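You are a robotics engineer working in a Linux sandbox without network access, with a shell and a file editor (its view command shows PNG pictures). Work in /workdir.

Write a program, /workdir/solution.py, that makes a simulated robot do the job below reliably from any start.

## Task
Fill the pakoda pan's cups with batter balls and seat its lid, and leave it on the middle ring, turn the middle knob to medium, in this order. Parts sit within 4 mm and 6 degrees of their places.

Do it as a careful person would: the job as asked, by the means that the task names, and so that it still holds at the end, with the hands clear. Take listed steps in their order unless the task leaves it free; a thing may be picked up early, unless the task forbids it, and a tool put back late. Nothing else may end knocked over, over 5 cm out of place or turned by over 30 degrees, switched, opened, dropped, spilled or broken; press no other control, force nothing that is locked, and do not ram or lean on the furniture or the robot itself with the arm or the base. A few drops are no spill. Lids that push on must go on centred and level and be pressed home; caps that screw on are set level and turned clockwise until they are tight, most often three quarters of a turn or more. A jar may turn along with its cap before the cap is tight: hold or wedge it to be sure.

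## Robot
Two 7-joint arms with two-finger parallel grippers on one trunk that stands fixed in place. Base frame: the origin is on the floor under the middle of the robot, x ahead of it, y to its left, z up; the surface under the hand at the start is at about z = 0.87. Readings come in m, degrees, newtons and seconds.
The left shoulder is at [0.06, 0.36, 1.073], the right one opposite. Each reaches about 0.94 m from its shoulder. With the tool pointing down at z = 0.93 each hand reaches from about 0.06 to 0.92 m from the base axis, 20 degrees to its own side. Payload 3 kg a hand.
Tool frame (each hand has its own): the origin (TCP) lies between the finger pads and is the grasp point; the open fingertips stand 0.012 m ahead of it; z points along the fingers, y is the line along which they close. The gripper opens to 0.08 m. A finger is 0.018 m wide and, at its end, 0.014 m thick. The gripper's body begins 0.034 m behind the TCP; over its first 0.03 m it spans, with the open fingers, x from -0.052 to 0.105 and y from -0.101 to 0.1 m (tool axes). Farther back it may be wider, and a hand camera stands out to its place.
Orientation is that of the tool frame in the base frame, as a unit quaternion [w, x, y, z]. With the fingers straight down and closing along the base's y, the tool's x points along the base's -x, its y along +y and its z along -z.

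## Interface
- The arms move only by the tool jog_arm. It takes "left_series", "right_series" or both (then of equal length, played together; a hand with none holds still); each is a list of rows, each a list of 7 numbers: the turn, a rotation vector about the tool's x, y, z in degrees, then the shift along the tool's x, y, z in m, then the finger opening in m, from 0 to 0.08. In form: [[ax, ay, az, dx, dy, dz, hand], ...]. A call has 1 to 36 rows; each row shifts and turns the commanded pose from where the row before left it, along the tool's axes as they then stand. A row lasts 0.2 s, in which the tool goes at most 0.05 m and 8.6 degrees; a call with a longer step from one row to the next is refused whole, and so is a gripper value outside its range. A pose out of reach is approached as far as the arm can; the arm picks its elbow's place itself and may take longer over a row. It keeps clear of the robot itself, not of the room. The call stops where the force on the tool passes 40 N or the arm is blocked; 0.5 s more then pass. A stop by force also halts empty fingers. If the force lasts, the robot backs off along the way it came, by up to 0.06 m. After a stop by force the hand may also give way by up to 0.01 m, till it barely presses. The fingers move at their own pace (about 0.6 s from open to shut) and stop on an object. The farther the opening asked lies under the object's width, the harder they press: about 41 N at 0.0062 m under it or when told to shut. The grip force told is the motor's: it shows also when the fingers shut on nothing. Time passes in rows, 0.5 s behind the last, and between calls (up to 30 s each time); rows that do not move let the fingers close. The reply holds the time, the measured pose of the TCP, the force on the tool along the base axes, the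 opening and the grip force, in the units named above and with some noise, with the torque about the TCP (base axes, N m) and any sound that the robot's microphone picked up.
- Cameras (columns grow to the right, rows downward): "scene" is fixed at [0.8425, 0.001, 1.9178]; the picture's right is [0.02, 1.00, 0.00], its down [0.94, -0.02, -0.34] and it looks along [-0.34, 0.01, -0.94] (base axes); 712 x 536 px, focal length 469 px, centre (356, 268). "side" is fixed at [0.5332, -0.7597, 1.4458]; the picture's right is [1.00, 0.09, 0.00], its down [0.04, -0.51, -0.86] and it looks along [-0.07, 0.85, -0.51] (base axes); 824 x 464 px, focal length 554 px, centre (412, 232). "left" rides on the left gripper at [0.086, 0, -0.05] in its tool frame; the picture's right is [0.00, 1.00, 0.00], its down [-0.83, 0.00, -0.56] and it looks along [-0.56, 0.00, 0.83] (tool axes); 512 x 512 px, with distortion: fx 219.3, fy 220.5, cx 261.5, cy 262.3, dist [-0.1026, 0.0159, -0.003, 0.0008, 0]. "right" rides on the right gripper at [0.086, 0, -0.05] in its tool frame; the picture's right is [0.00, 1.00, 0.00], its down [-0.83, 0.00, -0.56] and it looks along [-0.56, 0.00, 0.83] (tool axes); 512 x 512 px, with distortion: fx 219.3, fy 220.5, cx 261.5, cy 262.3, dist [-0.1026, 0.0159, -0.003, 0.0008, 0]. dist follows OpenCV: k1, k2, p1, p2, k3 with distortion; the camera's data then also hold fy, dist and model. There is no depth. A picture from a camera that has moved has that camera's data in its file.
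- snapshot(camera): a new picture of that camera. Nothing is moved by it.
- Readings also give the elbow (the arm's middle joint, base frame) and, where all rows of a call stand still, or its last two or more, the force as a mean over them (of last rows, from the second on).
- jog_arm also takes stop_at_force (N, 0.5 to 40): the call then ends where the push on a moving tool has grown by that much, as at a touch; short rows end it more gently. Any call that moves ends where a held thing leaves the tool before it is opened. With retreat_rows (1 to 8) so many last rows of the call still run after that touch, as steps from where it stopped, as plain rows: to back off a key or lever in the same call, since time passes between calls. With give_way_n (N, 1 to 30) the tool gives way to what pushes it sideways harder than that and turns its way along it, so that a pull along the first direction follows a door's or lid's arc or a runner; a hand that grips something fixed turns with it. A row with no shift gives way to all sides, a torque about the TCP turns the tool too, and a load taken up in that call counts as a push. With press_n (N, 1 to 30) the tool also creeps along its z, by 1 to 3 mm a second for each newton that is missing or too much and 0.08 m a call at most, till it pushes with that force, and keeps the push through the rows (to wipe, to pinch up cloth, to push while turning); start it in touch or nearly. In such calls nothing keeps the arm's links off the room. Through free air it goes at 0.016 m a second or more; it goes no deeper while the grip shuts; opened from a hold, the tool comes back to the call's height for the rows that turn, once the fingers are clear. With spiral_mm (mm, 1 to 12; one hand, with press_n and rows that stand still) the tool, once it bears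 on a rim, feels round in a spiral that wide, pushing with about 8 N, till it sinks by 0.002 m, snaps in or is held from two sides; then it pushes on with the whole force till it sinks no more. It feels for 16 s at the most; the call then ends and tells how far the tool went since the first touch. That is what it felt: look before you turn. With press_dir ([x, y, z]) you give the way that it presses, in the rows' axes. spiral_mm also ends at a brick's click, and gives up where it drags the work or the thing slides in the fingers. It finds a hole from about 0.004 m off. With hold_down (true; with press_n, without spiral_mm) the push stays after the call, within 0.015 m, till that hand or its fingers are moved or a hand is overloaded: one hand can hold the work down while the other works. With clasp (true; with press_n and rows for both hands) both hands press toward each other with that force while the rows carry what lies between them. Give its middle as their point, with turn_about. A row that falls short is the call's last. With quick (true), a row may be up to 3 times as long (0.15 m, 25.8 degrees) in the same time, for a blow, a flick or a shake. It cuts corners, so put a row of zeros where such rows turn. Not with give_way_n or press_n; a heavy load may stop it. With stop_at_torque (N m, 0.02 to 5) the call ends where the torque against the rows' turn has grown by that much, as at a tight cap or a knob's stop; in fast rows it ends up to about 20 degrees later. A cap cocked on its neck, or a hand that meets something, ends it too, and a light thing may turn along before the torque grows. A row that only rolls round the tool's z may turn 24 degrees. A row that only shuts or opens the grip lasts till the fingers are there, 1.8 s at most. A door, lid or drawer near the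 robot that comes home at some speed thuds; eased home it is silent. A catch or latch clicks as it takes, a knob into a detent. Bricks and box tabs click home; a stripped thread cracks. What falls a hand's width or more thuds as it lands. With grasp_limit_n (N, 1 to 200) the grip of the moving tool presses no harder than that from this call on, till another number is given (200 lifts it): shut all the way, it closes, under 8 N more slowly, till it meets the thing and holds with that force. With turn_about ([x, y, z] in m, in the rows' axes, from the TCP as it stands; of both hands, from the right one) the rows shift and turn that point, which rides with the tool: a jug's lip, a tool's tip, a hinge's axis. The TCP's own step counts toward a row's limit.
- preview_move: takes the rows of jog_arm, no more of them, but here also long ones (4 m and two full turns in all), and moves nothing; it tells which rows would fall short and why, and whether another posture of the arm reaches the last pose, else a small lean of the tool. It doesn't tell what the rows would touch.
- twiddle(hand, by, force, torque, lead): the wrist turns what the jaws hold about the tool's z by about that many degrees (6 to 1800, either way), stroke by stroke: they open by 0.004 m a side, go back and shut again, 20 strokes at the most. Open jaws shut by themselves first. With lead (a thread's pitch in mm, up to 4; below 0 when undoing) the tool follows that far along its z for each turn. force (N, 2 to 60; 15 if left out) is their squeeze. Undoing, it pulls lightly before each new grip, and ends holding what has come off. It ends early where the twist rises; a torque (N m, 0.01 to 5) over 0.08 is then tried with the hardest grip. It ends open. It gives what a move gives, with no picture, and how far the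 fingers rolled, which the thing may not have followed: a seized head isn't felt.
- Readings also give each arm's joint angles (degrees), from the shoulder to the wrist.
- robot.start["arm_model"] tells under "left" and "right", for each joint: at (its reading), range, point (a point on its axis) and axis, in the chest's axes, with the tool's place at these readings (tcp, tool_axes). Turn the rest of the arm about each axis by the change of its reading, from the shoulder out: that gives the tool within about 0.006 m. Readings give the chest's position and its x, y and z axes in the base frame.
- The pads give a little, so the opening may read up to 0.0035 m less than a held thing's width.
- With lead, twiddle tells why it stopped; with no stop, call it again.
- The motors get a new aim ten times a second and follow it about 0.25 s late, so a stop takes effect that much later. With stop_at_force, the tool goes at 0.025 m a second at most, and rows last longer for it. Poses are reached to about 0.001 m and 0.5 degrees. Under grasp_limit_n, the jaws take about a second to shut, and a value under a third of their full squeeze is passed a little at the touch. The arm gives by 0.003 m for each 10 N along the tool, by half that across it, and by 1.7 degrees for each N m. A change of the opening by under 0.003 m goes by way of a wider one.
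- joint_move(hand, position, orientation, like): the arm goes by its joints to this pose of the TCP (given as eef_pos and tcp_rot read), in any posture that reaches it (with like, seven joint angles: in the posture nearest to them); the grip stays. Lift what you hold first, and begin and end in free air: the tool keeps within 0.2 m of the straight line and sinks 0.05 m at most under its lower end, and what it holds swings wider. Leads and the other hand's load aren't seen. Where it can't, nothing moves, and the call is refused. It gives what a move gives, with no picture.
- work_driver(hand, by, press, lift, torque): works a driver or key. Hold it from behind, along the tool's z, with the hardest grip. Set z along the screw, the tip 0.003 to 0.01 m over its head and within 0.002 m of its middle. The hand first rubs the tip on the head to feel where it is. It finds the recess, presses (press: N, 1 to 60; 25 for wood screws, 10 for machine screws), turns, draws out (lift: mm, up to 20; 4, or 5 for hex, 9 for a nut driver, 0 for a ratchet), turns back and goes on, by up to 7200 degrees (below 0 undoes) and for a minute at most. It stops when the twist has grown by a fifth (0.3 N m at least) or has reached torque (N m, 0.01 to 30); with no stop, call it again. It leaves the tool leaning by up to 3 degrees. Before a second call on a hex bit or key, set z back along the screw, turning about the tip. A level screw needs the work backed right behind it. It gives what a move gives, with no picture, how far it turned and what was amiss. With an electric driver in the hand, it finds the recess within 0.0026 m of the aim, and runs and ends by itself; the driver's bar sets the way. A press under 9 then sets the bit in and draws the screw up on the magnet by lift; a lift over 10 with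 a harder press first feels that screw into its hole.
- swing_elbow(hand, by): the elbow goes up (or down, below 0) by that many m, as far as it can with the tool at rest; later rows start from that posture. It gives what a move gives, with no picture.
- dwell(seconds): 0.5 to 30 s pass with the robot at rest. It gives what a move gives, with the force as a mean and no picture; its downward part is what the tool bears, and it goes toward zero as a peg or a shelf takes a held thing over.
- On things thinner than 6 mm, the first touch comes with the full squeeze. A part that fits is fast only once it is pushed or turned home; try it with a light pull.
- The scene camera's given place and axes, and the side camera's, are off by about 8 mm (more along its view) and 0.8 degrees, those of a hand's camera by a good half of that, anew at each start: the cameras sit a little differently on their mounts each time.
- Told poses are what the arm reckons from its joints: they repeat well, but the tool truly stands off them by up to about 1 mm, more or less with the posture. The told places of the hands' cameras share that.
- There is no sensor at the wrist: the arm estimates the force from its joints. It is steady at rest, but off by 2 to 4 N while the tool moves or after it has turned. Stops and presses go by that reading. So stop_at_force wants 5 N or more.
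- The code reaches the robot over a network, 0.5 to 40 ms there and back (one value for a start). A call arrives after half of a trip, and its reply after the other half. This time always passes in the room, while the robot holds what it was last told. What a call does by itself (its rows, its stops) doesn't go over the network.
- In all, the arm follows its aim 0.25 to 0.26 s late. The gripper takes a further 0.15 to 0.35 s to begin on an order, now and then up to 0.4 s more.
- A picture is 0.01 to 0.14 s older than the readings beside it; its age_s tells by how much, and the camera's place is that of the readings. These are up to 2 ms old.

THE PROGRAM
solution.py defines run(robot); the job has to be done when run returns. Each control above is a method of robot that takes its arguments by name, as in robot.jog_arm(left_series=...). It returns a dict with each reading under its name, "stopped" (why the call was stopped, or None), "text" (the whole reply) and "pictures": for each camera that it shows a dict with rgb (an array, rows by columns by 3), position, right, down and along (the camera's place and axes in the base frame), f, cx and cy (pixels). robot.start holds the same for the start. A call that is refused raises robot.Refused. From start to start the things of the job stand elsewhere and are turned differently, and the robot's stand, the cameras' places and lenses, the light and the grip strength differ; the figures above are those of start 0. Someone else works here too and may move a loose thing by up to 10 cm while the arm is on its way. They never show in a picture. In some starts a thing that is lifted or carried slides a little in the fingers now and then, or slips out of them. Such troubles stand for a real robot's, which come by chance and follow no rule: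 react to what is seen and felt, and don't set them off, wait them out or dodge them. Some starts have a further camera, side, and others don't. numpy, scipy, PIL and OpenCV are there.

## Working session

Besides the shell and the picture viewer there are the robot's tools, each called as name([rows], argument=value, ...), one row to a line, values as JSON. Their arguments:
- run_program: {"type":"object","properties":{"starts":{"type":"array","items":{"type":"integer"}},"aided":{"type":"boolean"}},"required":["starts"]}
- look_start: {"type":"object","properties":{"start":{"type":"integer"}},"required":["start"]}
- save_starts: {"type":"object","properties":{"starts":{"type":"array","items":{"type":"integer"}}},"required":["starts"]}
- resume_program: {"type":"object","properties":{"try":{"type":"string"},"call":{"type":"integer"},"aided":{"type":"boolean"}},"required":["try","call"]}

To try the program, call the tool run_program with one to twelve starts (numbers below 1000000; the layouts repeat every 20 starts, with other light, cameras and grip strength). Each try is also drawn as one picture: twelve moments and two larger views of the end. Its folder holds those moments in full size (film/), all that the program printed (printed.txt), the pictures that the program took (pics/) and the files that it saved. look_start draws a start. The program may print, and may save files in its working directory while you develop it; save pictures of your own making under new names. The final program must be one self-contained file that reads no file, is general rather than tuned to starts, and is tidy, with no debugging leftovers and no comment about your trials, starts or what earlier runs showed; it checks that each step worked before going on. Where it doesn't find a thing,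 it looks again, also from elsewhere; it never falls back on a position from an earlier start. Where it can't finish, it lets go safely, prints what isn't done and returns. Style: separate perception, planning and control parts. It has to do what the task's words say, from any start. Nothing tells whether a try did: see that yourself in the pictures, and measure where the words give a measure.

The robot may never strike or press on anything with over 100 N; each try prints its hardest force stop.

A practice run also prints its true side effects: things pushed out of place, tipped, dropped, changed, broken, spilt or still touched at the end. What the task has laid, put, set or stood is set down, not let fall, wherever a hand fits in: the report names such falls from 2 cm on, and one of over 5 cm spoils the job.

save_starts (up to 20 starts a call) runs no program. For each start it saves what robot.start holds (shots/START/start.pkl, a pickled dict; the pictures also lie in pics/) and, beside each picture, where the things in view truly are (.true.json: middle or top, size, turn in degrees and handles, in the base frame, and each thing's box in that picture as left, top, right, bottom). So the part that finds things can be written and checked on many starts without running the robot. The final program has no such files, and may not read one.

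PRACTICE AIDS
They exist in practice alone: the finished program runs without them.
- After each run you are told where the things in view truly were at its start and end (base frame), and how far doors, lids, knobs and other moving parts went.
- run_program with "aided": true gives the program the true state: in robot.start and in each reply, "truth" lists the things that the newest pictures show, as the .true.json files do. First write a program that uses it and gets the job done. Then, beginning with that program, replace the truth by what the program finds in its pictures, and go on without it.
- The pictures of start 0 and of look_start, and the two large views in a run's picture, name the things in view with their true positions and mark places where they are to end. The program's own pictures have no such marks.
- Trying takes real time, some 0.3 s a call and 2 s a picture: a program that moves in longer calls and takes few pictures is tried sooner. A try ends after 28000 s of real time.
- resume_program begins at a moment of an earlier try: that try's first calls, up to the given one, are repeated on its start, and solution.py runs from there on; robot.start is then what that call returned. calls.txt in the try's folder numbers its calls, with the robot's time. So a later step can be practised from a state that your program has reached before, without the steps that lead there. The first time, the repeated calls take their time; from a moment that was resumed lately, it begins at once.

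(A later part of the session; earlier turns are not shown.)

```bash
cd /workdir && sed -n 1110,1260p solution.py
```

```text
# ======================================================================================== the job

TOLERANCE = 0.004
MEDIUM = 130.0
LID_OPENING, HANDLE_OPENING, KNOB_OPENING = 0.06, 0.064, 0.048


class Cook:
    """The steps of the job. Each looks before it acts, checks what came of it and tries again."""

    def __init__(self, robot):
        self.arms = Arms(robot)
        self.scene = Scene(robot, self.arms)

    # ---- batter balls

    def fill_cups(self, hand="right"):
        """Balls that lie badly in the pan are put right before any more are brought."""
        scene = self.scene
        self.arms.openings[hand] = BALL_OPENING
        allowances = 4 * [0.0026] + 2 * [0.0032] + 3 * [TOLERANCE] + 12 * [CUP_PLAY]
        for _ in range(20):
            balls = scene.look_into_pan(hand)
            worst = off_cups(balls[0], scene.pan) if balls else 0.0
            if worst > allowances[0]:
                allowances.pop(0)
                self.reseat_ball(hand, *balls)
            elif scene.empty_cups:
                self.bring_balls(hand)
            else:
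                if worst > TOLERANCE:
                    print(f"Not done: centring every ball (one lies {1000 * worst:.0f} mm off its cup's middle).")
                return scene.park(hand)
        raise Failed("some cups are still empty")

    def bring_balls(self, hand):
        for ball in self.scene.find_loose_balls(hand):
            if self.scene.empty_cups and self.pick_ball(hand, ball) and not self.place_ball(hand):
                return

    def reseat_ball(self, hand, ball, *others):
        """Slide a ball to the middle of the cup that it lies in, or else bring it to a free one."""
        arms, scene = self.arms, self.scene
        scene.empty_cups = empty_cups(others, scene.pan)
        if not scene.empty_cups:
            return
        cup = min(scene.pan.to_base(CUPS[scene.empty_cups]), key=lambda middle: apart(middle, ball))
        grasp = ball_grasp(hand, ball, others, scene)
        arms.openings[hand] = BALL_OPENING
        arms.travel(hand, grasp.shifted(0.03 * UP))
        if apart(cup, ball) > CUP_PLAY:
            if self.take_ball(hand, grasp):
                self.place_ball(hand)
        elif self.take_ball(hand, grasp, force=3):
            shift = (apart(cup, ball) + BALL_LAG) * heading(bearing(cup - ball))
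            arms.move({hand: [grasp.shifted(shift)]}, step=0.002, bound=True)
            arms.grip([hand], BALL_RELEASE)

    def pick_ball(self, hand, expected):
        """Take the loose ball that lies nearest to where one is expected, once two views agree on it."""
        arms, scene = self.arms, self.scene
        arms.openings[hand] = BALL_OPENING
        for yaw in (20, 50, -15, 85):
            above = scene.look(hand, camera_over(hand, expected, 0.215, -yaw * SIDES[hand]))
            loose = sorted(scene.loose_balls(above), key=lambda ball: apart(ball, expected))
            if not loose:
                continue
            moved, expected = apart(loose[0], expected), loose[0]
            if moved > 0.04:
                continue
            others = [ball for ball in find_balls(above, expected[2]) if apart(ball, expected) > 0.01]
            arms.move({hand: [ball_grasp(hand, expected, others, scene).shifted(0.055 * UP)]})
            ball = triangulate_ball(above, expected, scene.look(hand), scene.tray)
            if ball is not None and self.take_ball(hand, ball_grasp(hand, ball, others, scene)):
                return True
        return False

    def take_ball(self, hand, grasp, force=10):
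        if self.arms.feel({hand: [grasp.shifted(0.03 * UP), grasp]}) > 0.005:
            return False
        self.arms.grip([hand], 0.0, force)
        if self.arms.holds(hand, BALL_WIDTH, slack=0.008):
            return True
        self.arms.grip([hand], BALL_OPENING)
        return False

    def place_ball(self, hand):
        """Carry the held ball low over the pan and set it into an empty cup. Tells whether it got there."""
        arms, scene = self.arms, self.scene
        grasp, carry_z = arms.aims[hand], scene.pan.foot[2] + 0.067
        for _ in range(4):
            yaw = cup_yaw(hand, scene.pan, scene.empty_cups[0])
            arms.carry(hand, Pose.down(at_height(scene.pan.foot + 0.05 * heading(yaw), carry_z), yaw))
            if not arms.holds(hand, BALL_WIDTH, slack=0.012):
                return False
            if scene.track_pan(scene.look(hand)):
                break
            scene.look_into_pan(hand)
            if not scene.empty_cups:
                raise Failed("no cup is free for the ball in the hand")
        else:
            raise Failed("the pan isn't to be seen under the ball")
        release = ball_release(hand, grasp, scene.pan, scene.empty_cups.pop(0))
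        if not arms.move({hand: [release.at_height(carry_z)]}):
            if arms.holds(hand, BALL_WIDTH, slack=0.012):
                raise Failed("the hand can't bring the ball over its cup")
            return False
        arms.set_down(hand, release)
        held = arms.holds(hand, BALL_WIDTH, slack=0.012)
        if held:
            arms.grip([hand], BALL_RELEASE)
        arms.move({hand: [release.at_height(carry_z)]}, step=0.016)
        return held

    # ---- lid

    def seat_lid(self, hand="left"):
        yaw = 30 * SIDES[hand]
        for _ in range(7):
            self.arms.openings[hand] = LID_OPENING
            if self.scene.find_lid(hand, yaw):
                return
            if self.pick_lid(hand, yaw):
                self.put_lid(hand, yaw)
        raise Failed("the lid doesn't sit on the pan")

    def pick_lid(self, hand, yaw):
        grasp = lid_grasp(self.scene.lid, yaw)
        if self.arms.feel({hand: [grasp.shifted(-0.03 * grasp.axes[:, 2]), grasp]}) > 0.004:
            return False
        self.arms.grip([hand], 0.0)
        if self.arms.holds(hand, 2 * LID_KNOB_RADIUS):
            return True
        self.arms.grip([hand], LID_OPENING)
        return False

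    def put_lid(self, hand, yaw):
        """Carry the held lid low to the pan, see that the pan is still there and press the lid home."""
        arms, scene = self.arms, self.scene
        carry_z = scene.pan.foot[2] + 0.048 + LID_GRIP
        for _ in range(4):
            lookout = Pose.down(at_height(scene.pan.foot + [0, 0.06 * SIDES[hand], 0], carry_z), yaw)
            arms.carry(hand, lookout)
            if not arms.holds(hand, 2 * LID_KNOB_RADIUS):
                return
            if scene.track_pan(scene.look(hand)):
                break
            scene.find_pan(hand)
        else:
            raise Failed("the pan isn't to be seen under the lid")
        scene.lid = Place(scene.pan.foot + PAN_PLATE * UP, 0.0)
```

```bash
cd /workdir && cat > /tmp/mont.py <<'E'
import glob,json,sys,cv2,numpy as np,os
st=int(sys.argv[1]); lo,hi=int(sys.argv[2]),int(sys.argv[3])
T=[]
for f in sorted(glob.glob('/workdir/runs/029_start%d/pics/*_right.png'%st)):
    n=int(os.path.basename(f)[:3])
    if lo<=n<=hi:
        im=cv2.resize(cv2.imread(f),(256,256),interpolation=cv2.INTER_AREA)
        cv2.putText(im,str(n),(4,20),0,0.7,(0,0,255),2); T.append(im)
while len(T)%7: T.append(np.zeros_like(T[0]))
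cv2.imwrite('/tmp/m%d.png'%st,np.vstack([np.hstack(T[i:i+7]) for i in range(0,len(T),7)]))
E
python3 /tmp/mont.py 505 35 176; python3 /tmp/mont.py 507 35 195; python3 /tmp/mont.py 502 35 160; python3 /tmp/mont.py 509 35 150; python3 /tmp/mont.py 516 35 150
```

```text
(no output)
```

View /tmp/m505.png

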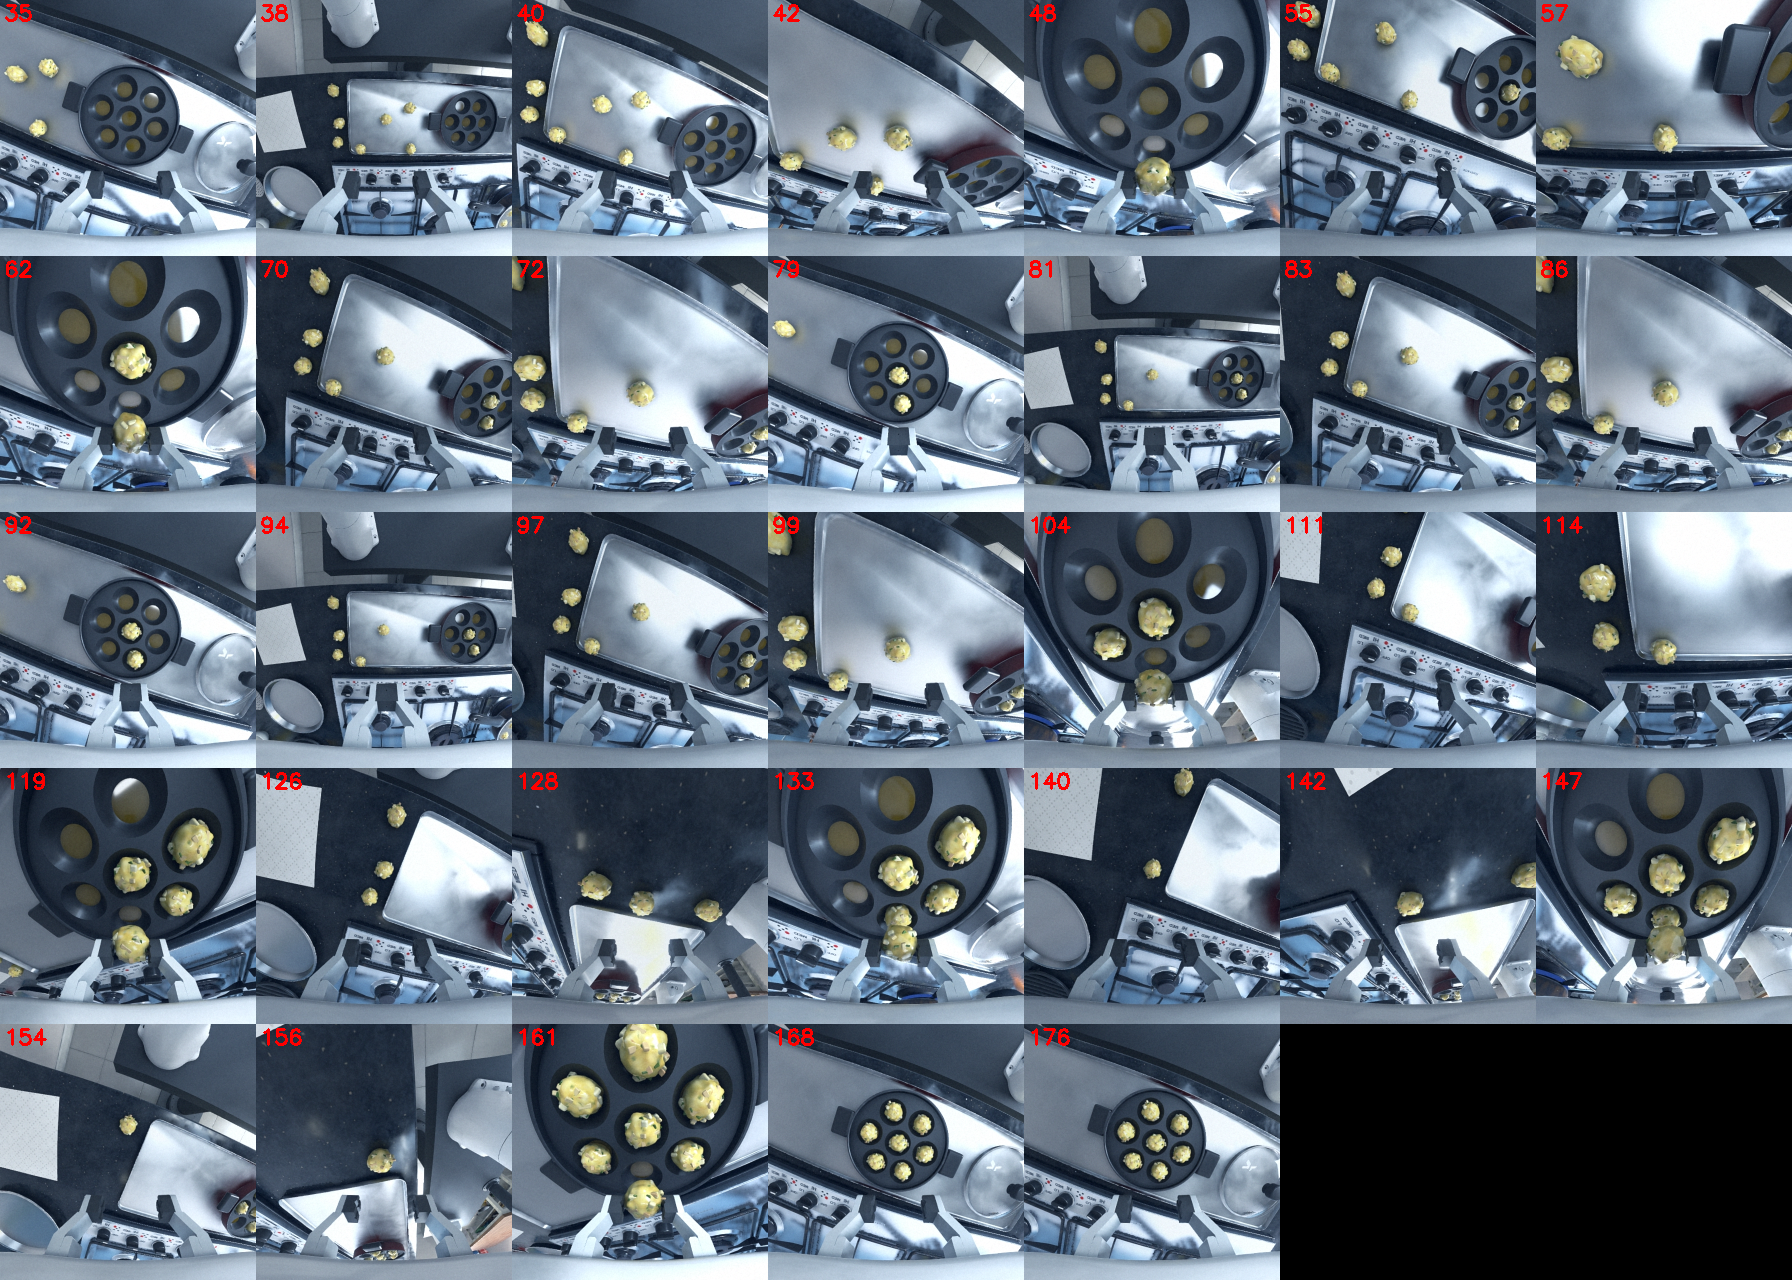

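View /tmp/m507.png

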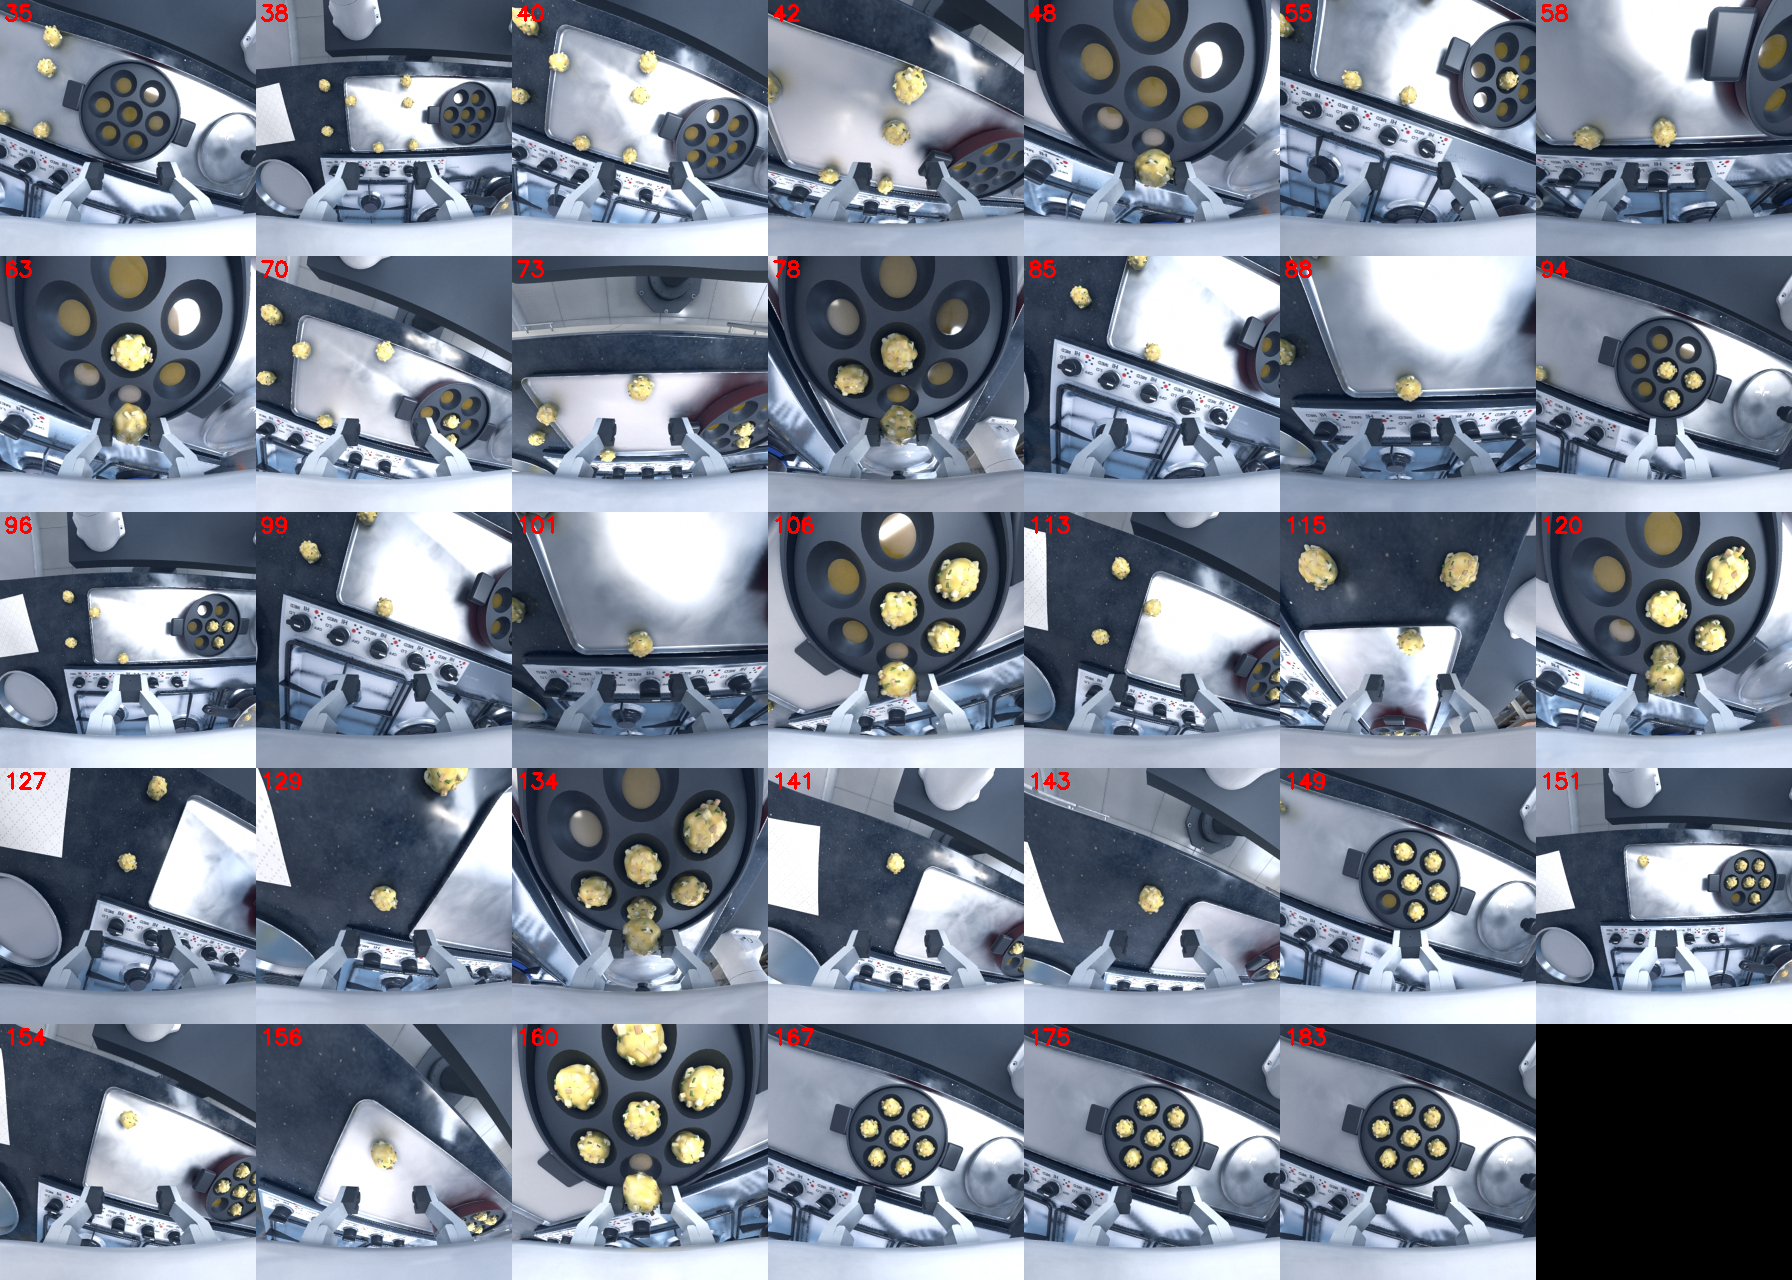

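```bash
cd /workdir && cat > /tmp/mont2.py <<'E'
import glob,json,sys,cv2,numpy as np,os
rows=[]
for st in (502,512,519,503,510):
    fs=sorted(glob.glob('/workdir/runs/029_start%d/pics/*.png'%st))[4:]
    lefts=[i for i,f in enumerate(fs) if 'left' in f][6:]
    T=[]
    for f in fs[lefts[0]:lefts[-1]+5]:
        im=cv2.resize(cv2.imread(f),(160,160),interpolation=cv2.INTER_AREA)
        cv2.putText(im,'%d:%s'%(st,os.path.basename(f)[:5]),(2,14),0,0.5,(0,0,255),2); T.append(im)
    while len(T)<12: T.append(np.zeros_like(T[0]))
    rows.append(np.hstack(T))
cv2.imwrite('/tmp/mlid.png',np.vstack(rows))
E
python3 /tmp/mont2.py; sed -n 1260,1465p solution.py
```

```text
        scene.lid = Place(scene.pan.foot + PAN_PLATE * UP, 0.0)
        home = lid_grasp(scene.lid, yaw).shifted(-0.001 * UP)
        arms.move({hand: [home.at_height(carry_z)]}, step=0.02)
        if arms.holds(hand, 2 * LID_KNOB_RADIUS):
            arms.set_down(hand, home, force=9)
        arms.grip([hand], LID_OPENING)

    # ---- pan

    def move_pan(self):
        scene = self.scene
        scene.find_frying_pan()
        scene.park("left")
        scene.find_ring("right")
        carry = plan_carry(scene.ring, scene.frying_pan)
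        if carry is None:
            raise Failed("the hands can't bring the pan to the middle ring")
        for _ in range(8):
            view = scene.find_pan("right", COVERED_PAN)
            scene.pan = Place(scene.pan.foot, wrap(scene.pan.yaw, 180))
            if not lid_is_seated([view], scene.pan):
                scene.park("right")
                self.seat_lid()
            elif abs(scene.pan.yaw) > 20:
                self.square_pan()
            elif self.carry_pan(carry):
                scene.park("left")
                return self.centre_pan("right")
            scene.park("left")
        raise Failed("the hands get no lasting hold of the pan's handles")

    def take_handles(self, holds):
        arms, pan = self.arms, self.scene.pan
        for hold in reversed(holds):
            arms.openings[hold.hand] = HANDLE_OPENING
            arms.travel(hold.hand, within_reach(hold.hand, handle_approach(hold, pan, 0.075)))
        ways_down = {hold.hand: [handle_approach(hold, pan, HANDLE_CLEAR), handle_grasp(hold, pan)] for hold in holds}
        if arms.feel(ways_down, force=9) > 0.004:
            return False
        arms.grip([hold.hand for hold in holds], 0.0)
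        if all(arms.holds(hold.hand, HANDLE_WIDTH, slack=0.004) for hold in holds):
            return True
        self.leave_handles(holds)
        return False

    def leave_handles(self, holds):
        arms = self.arms
        arms.grip([hold.hand for hold in holds], HANDLE_OPENING)
        arms.move({hold.hand: [handle_approach(hold, held_pan(hold, arms.pose(hold.hand)), HANDLE_CLEAR)]
                   for hold in holds}, step=0.01)

    def firm_holds(self, holds):
        return [hold for hold in holds if self.arms.holds(hold.hand, HANDLE_WIDTH)]

    def lead_pan(self, holds, places, step):
        """Take the held pan through places, in legs short enough to keep the hands on its handles."""
        stops = []
        for start, end in zip([self.scene.pan, *places], places):
            shares = np.linspace(0, 1, 2 + int(abs(end.yaw - start.yaw) / 4))[1:]
            stops += [Place(start.foot + share * (end.foot - start.foot), start.yaw + share * (end.yaw - start.yaw))
                      for share in shares]
        paths = {hold.hand: [handle_grasp(hold, stop) for stop in stops] for hold in holds}
        arrived = self.arms.move(paths, step=step, bound=True)
        self.scene.pan = held_pan(holds[0], self.arms.aims[holds[0].hand])
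        return arrived and len(self.firm_holds(holds)) == len(holds)

    def square_pan(self):
        """Turn the pan where it stands, by its nearer handle, till each hand has a handle on its side."""
        pan = self.scene.pan
        hand, other = ("left", "right") if pan.yaw > 0 else ("right", "left")
        holds = [Hold(hand, 10, 0)]
        self.scene.park(other)
        if self.take_handles(holds):
            self.lead_pan(holds, [Place(pan.foot, 0.0)], step=0.004)
            self.leave_handles(holds)

    def carry_pan(self, carry):
        """Tells whether the pan came near the ring. If a slipped handle isn't regained, the pan is set down."""
        arms, scene, holds = self.arms, self.scene, carry.holds
        start, route = scene.pan, plan_route(carry, scene.pan, scene.frying_pan)
        if route is None:
            raise Failed("the frying pan leaves no way to the middle ring")
        arms.take_posture("right", handle_grasp(holds[1], start).at_height(FREE_AIR_Z), ELBOW_IN)
        if not self.take_handles(holds):
            return False
        for _ in range(4):
            if self.lead_pan(holds, [stop for stop in route if stop.foot[0] > scene.pan.foot[0] - 0.005], step=0.012):
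                self.lead_pan(holds, [carry.landing], step=0.002)
                self.leave_handles(holds)
                return True
            over_tray = scene.pan.foot[0] < start.foot[0] + 0.02
            if over_tray or not any(self.regain_handle(holds, aside) for aside in (0, -0.012, 0.012)):
                break
        self.lower_pan(holds)
        return apart(scene.pan.foot, scene.ring) < 0.1

    def lower_pan(self, holds):
        """Let the pan down onto the hob or the tray with whichever hands still hold it, and let go."""
        arms, scene, firm = self.arms, self.scene, self.firm_holds(holds)
        pan = held_pan(firm[0], arms.pose(firm[0].hand)) if firm else scene.pan
        z = scene.ring[2] if pan.foot[0] > scene.ring[0] - 0.2 else scene.tray.foot[2] + TRAY_FLOOR
        scene.pan = Place(at_height(pan.foot, z), pan.yaw)
        if firm:
            arms.feel({hold.hand: [handle_grasp(hold, scene.pan)] for hold in firm}, force=14)
        self.leave_handles(holds)

    def regain_handle(self, holds, aside):
        """Feel for a handle that has slipped, sunk and maybe swung aside, take it again and lift the pan level."""
        arms, pan = self.arms, self.scene.pan
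        if len(self.firm_holds(holds)) != 1:
            return False
        lost, firm = sorted(holds, key=self.firm_holds(holds).count)

        def arc(*droops):
            shift = aside * heading(pan.yaw)
            return {lost.hand: [sunken_grasp(lost, firm, pan, droop).shifted(shift) for droop in droops]}

        arms.grip([lost.hand], 0.08)
        arms.move(arc(-8), step=0.01)
        arms.grip([lost.hand], 0.01)
        arms.feel(arc(0, 8, 16, 24))
        touch = min(np.arange(-8, 24, 0.25), key=lambda droop: abs(
            sunken_grasp(lost, firm, pan, droop).point[2] - arms.pose(lost.hand).point[2]))
        arms.move(arc(touch - 1.5), step=0.01)
        arms.grip([lost.hand], 0.08)
        arms.feel(arc(touch + 4.8), force=9)
        arms.grip([lost.hand], 0.0)
        way_up = [sunken_grasp(lost, firm, pan, droop) for droop in (touch / 2 + 2.4, 0)]
        return lost in self.firm_holds(holds) and arms.move({lost.hand: way_up}, step=0.005)

    def centre_pan(self, hand, allowances=(0.0015, 0.0018, 0.002, 0.0025, 0.003, 0.0035)):
        """Slide the pan by one handle till a picture shows it on the ring's middle."""
        scene = self.scene
        for allowed in allowances:
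            view = scene.find_pan_on_hob(hand)
            if not lid_is_seated([view], scene.pan, least=0.74):
                raise Failed("the lid has left its seat")
            if apart(scene.pan.foot, scene.ring) < allowed:
                return
            slide = plan_slide(hand, scene.pan, scene.ring, scene.frying_pan)
            if slide is None:
                break
            hold, goal = slide
            if self.take_handles([hold]):
                far = apart(scene.pan.foot, goal.foot) > 0.02
                path = [nose_up(handle_grasp(hold, place), place) for place in (scene.pan, goal) if far]
                self.arms.move({hand: path + [handle_grasp(hold, goal)]}, step=0.002, bound=True)
                scene.pan = goal
                self.leave_handles([hold])
        raise Failed("the pan stands off the ring's middle")

    # ---- knob

    def set_knob(self, hand="right"):
        arms, scene = self.arms, self.scene
        arms.openings[hand] = KNOB_OPENING
        scene.find_knob(hand)
        for _ in range(5):
            missing = MEDIUM - scene.read_knob(hand)
            if abs(missing) < 3:
                return
            point = scene.knob.foot + 0.021 * UP
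            yaw = wrap(scene.knob.yaw + MEDIUM - missing + 115, 180, about=-missing / 2)
            arms.move({hand: [Pose.down(point + lift * UP, yaw) for lift in (0.064, 0.03)]})
            if arms.feel({hand: [Pose.down(point, yaw)]}) < 0.004:
                arms.grip([hand], 0.0, force=15)
                if arms.holds(hand, 2 * KNOB_RADIUS):
                    arms.move({hand: [Pose.down(point, yaw + missing)]}, bound=True)
                arms.grip([hand], KNOB_OPENING)
        raise Failed("the knob doesn't point to medium")

    # ---- the end

    def check_pan(self):
        self.centre_pan("right", allowances=(0.004, 0.002, 0.0025, 0.003, 0.0035))

    def withdraw(self):
        """Set down whatever the hands still hold, and take them away."""
        arms = self.arms
        laden = [hand for hand in SIDES if arms.openings[hand] == 0 and arms.width(hand) > 0.005]
        if laden:
            arms.feel({hand: [arms.pose(hand).at_height(COUNTER_Z + 0.025)] for hand in laden}, force=9)
        for hand in laden:
            arms.grip([hand], min(arms.width(hand) + 0.012, 0.08))
        for hand in SIDES:
            self.scene.park(hand)


def run(robot):
    cook = Cook(robot)
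    steps = [("finding the things", cook.scene.survey),
             ("filling the cups with batter balls", cook.fill_cups),
             ("seating the lid", cook.seat_lid),
             ("setting the pan on the middle ring", cook.move_pan),
             ("turning the middle knob to medium", cook.set_knob),
             ("seeing that the pan still stands on the ring", cook.check_pan)]
    for index, (_, step) in enumerate(steps):
        try:
            step()
        except (Failed, robot.Refused) as reason:
            print(f"Not done: {', '.join(name for name, _ in steps[index:])} ({reason}).")
            break
    try:
        cook.withdraw()
    except (Failed, robot.Refused) as reason:
        print(f"Not done: taking the hands clear ({reason}).")
```

View /tmp/m502.png

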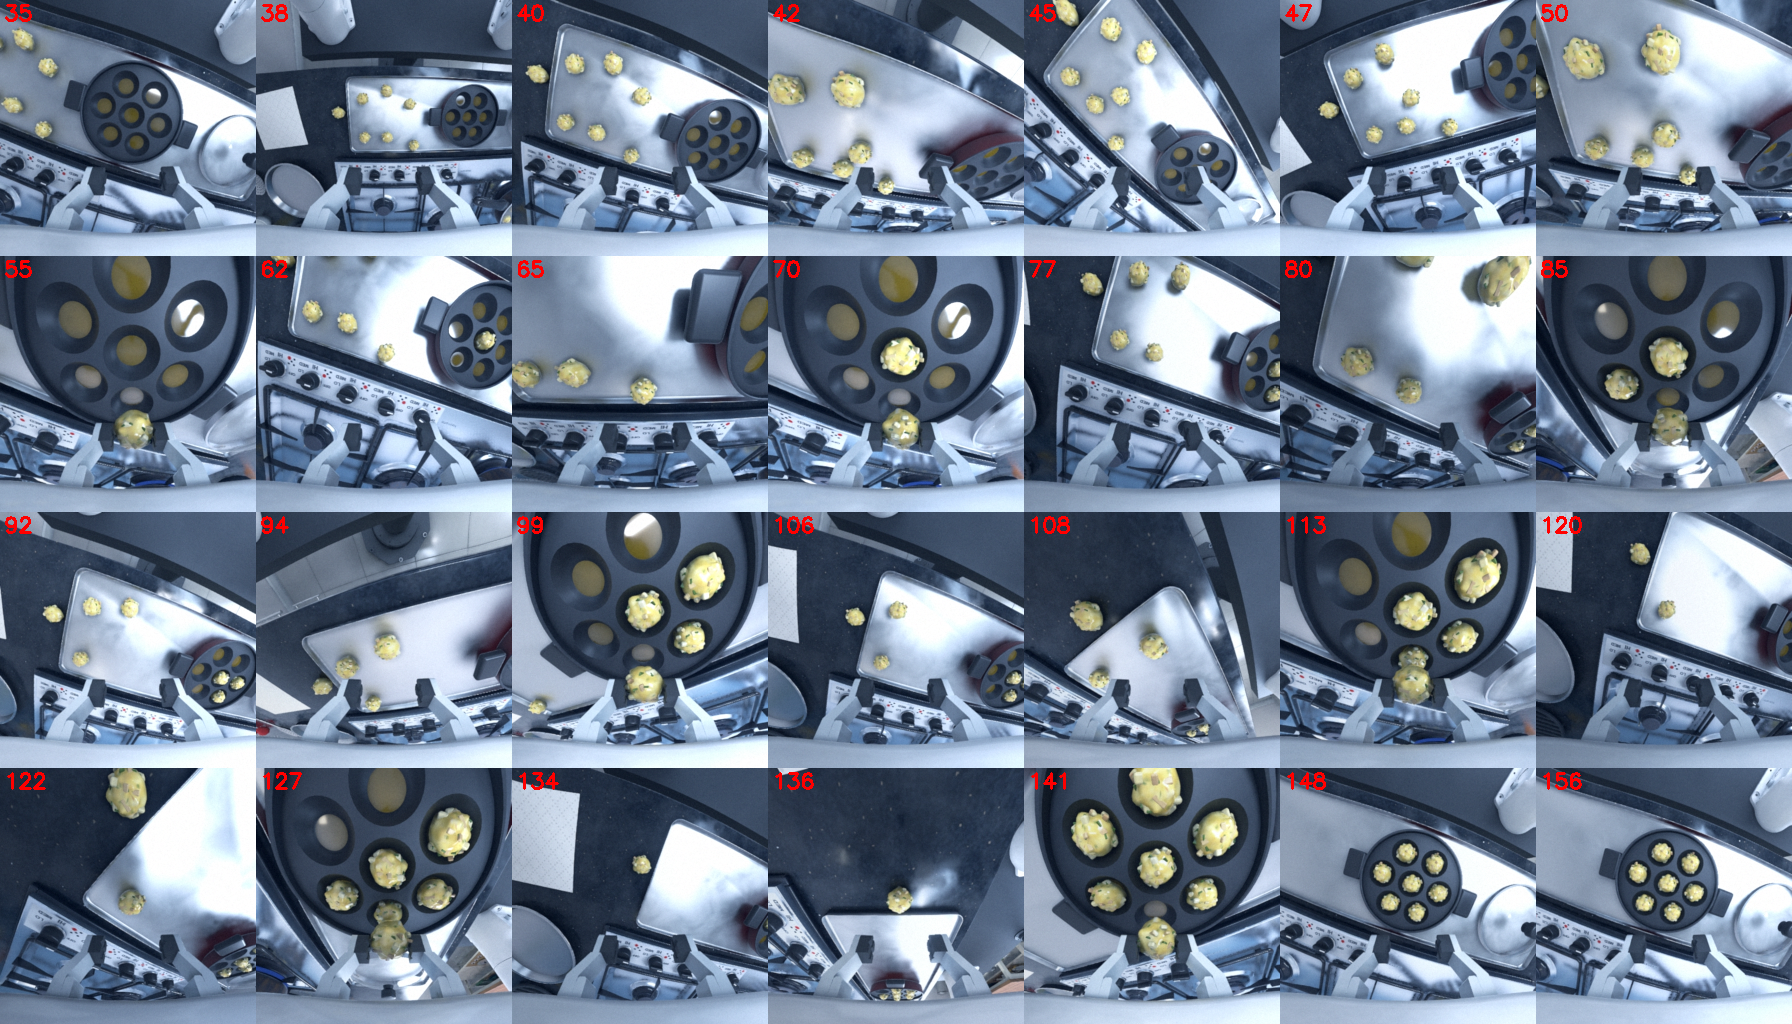

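View /tmp/m509.png

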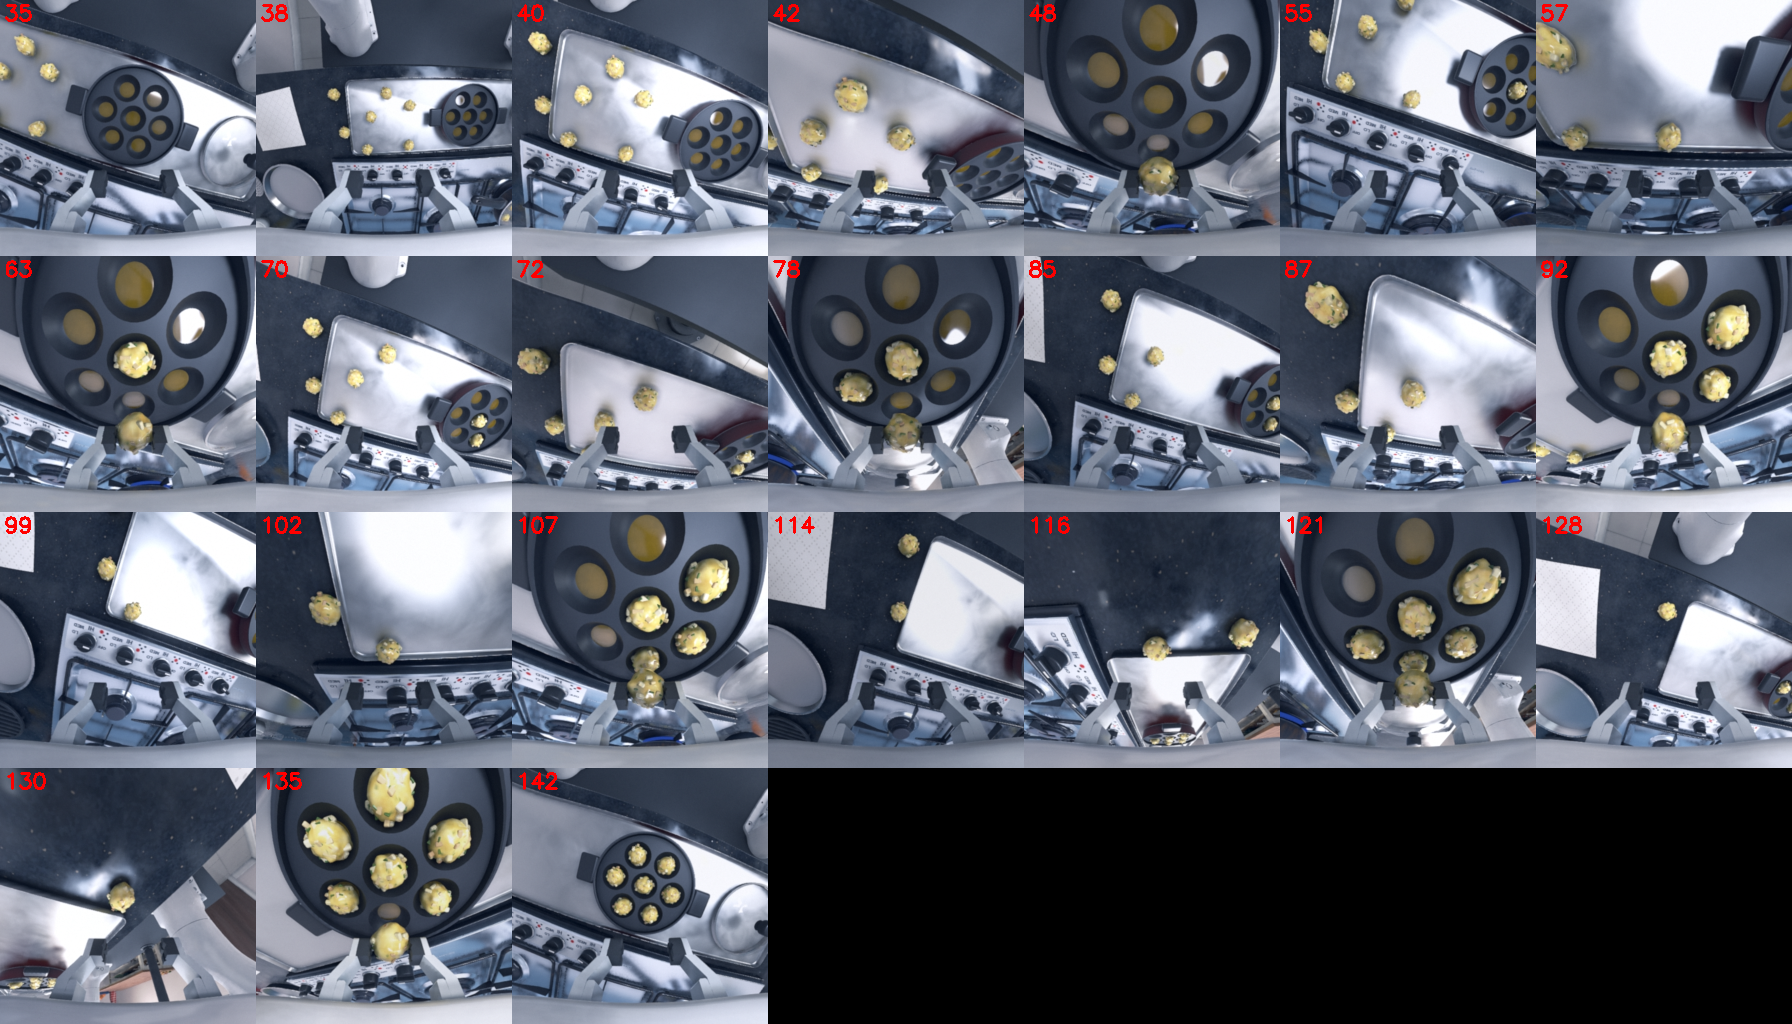

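View /tmp/mlid.png

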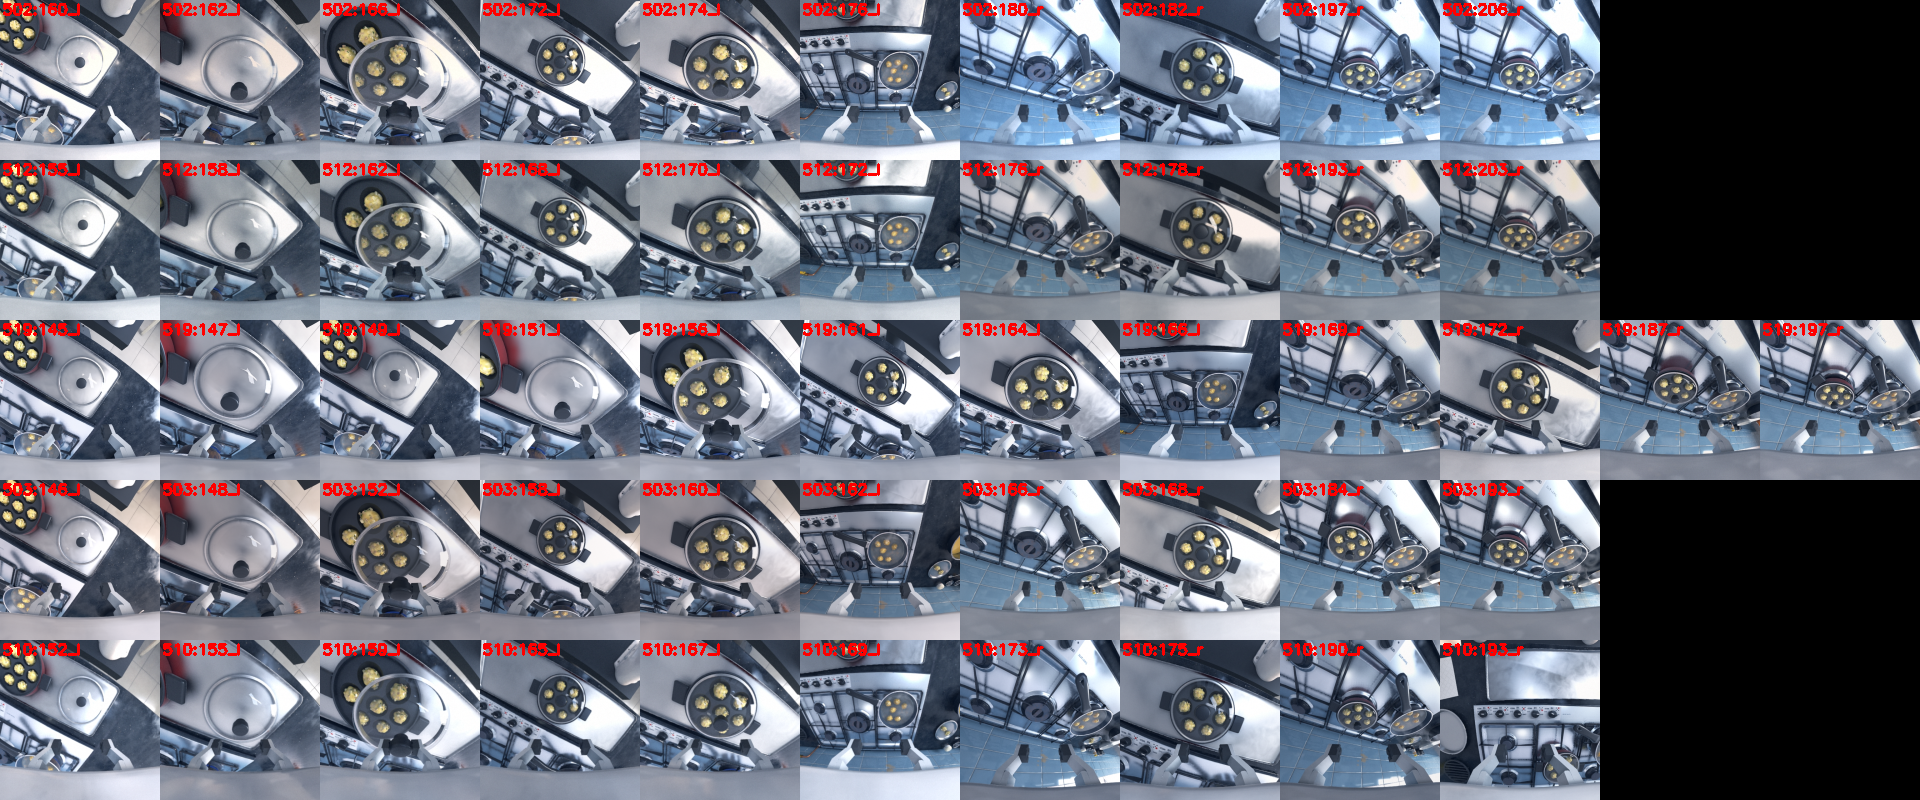

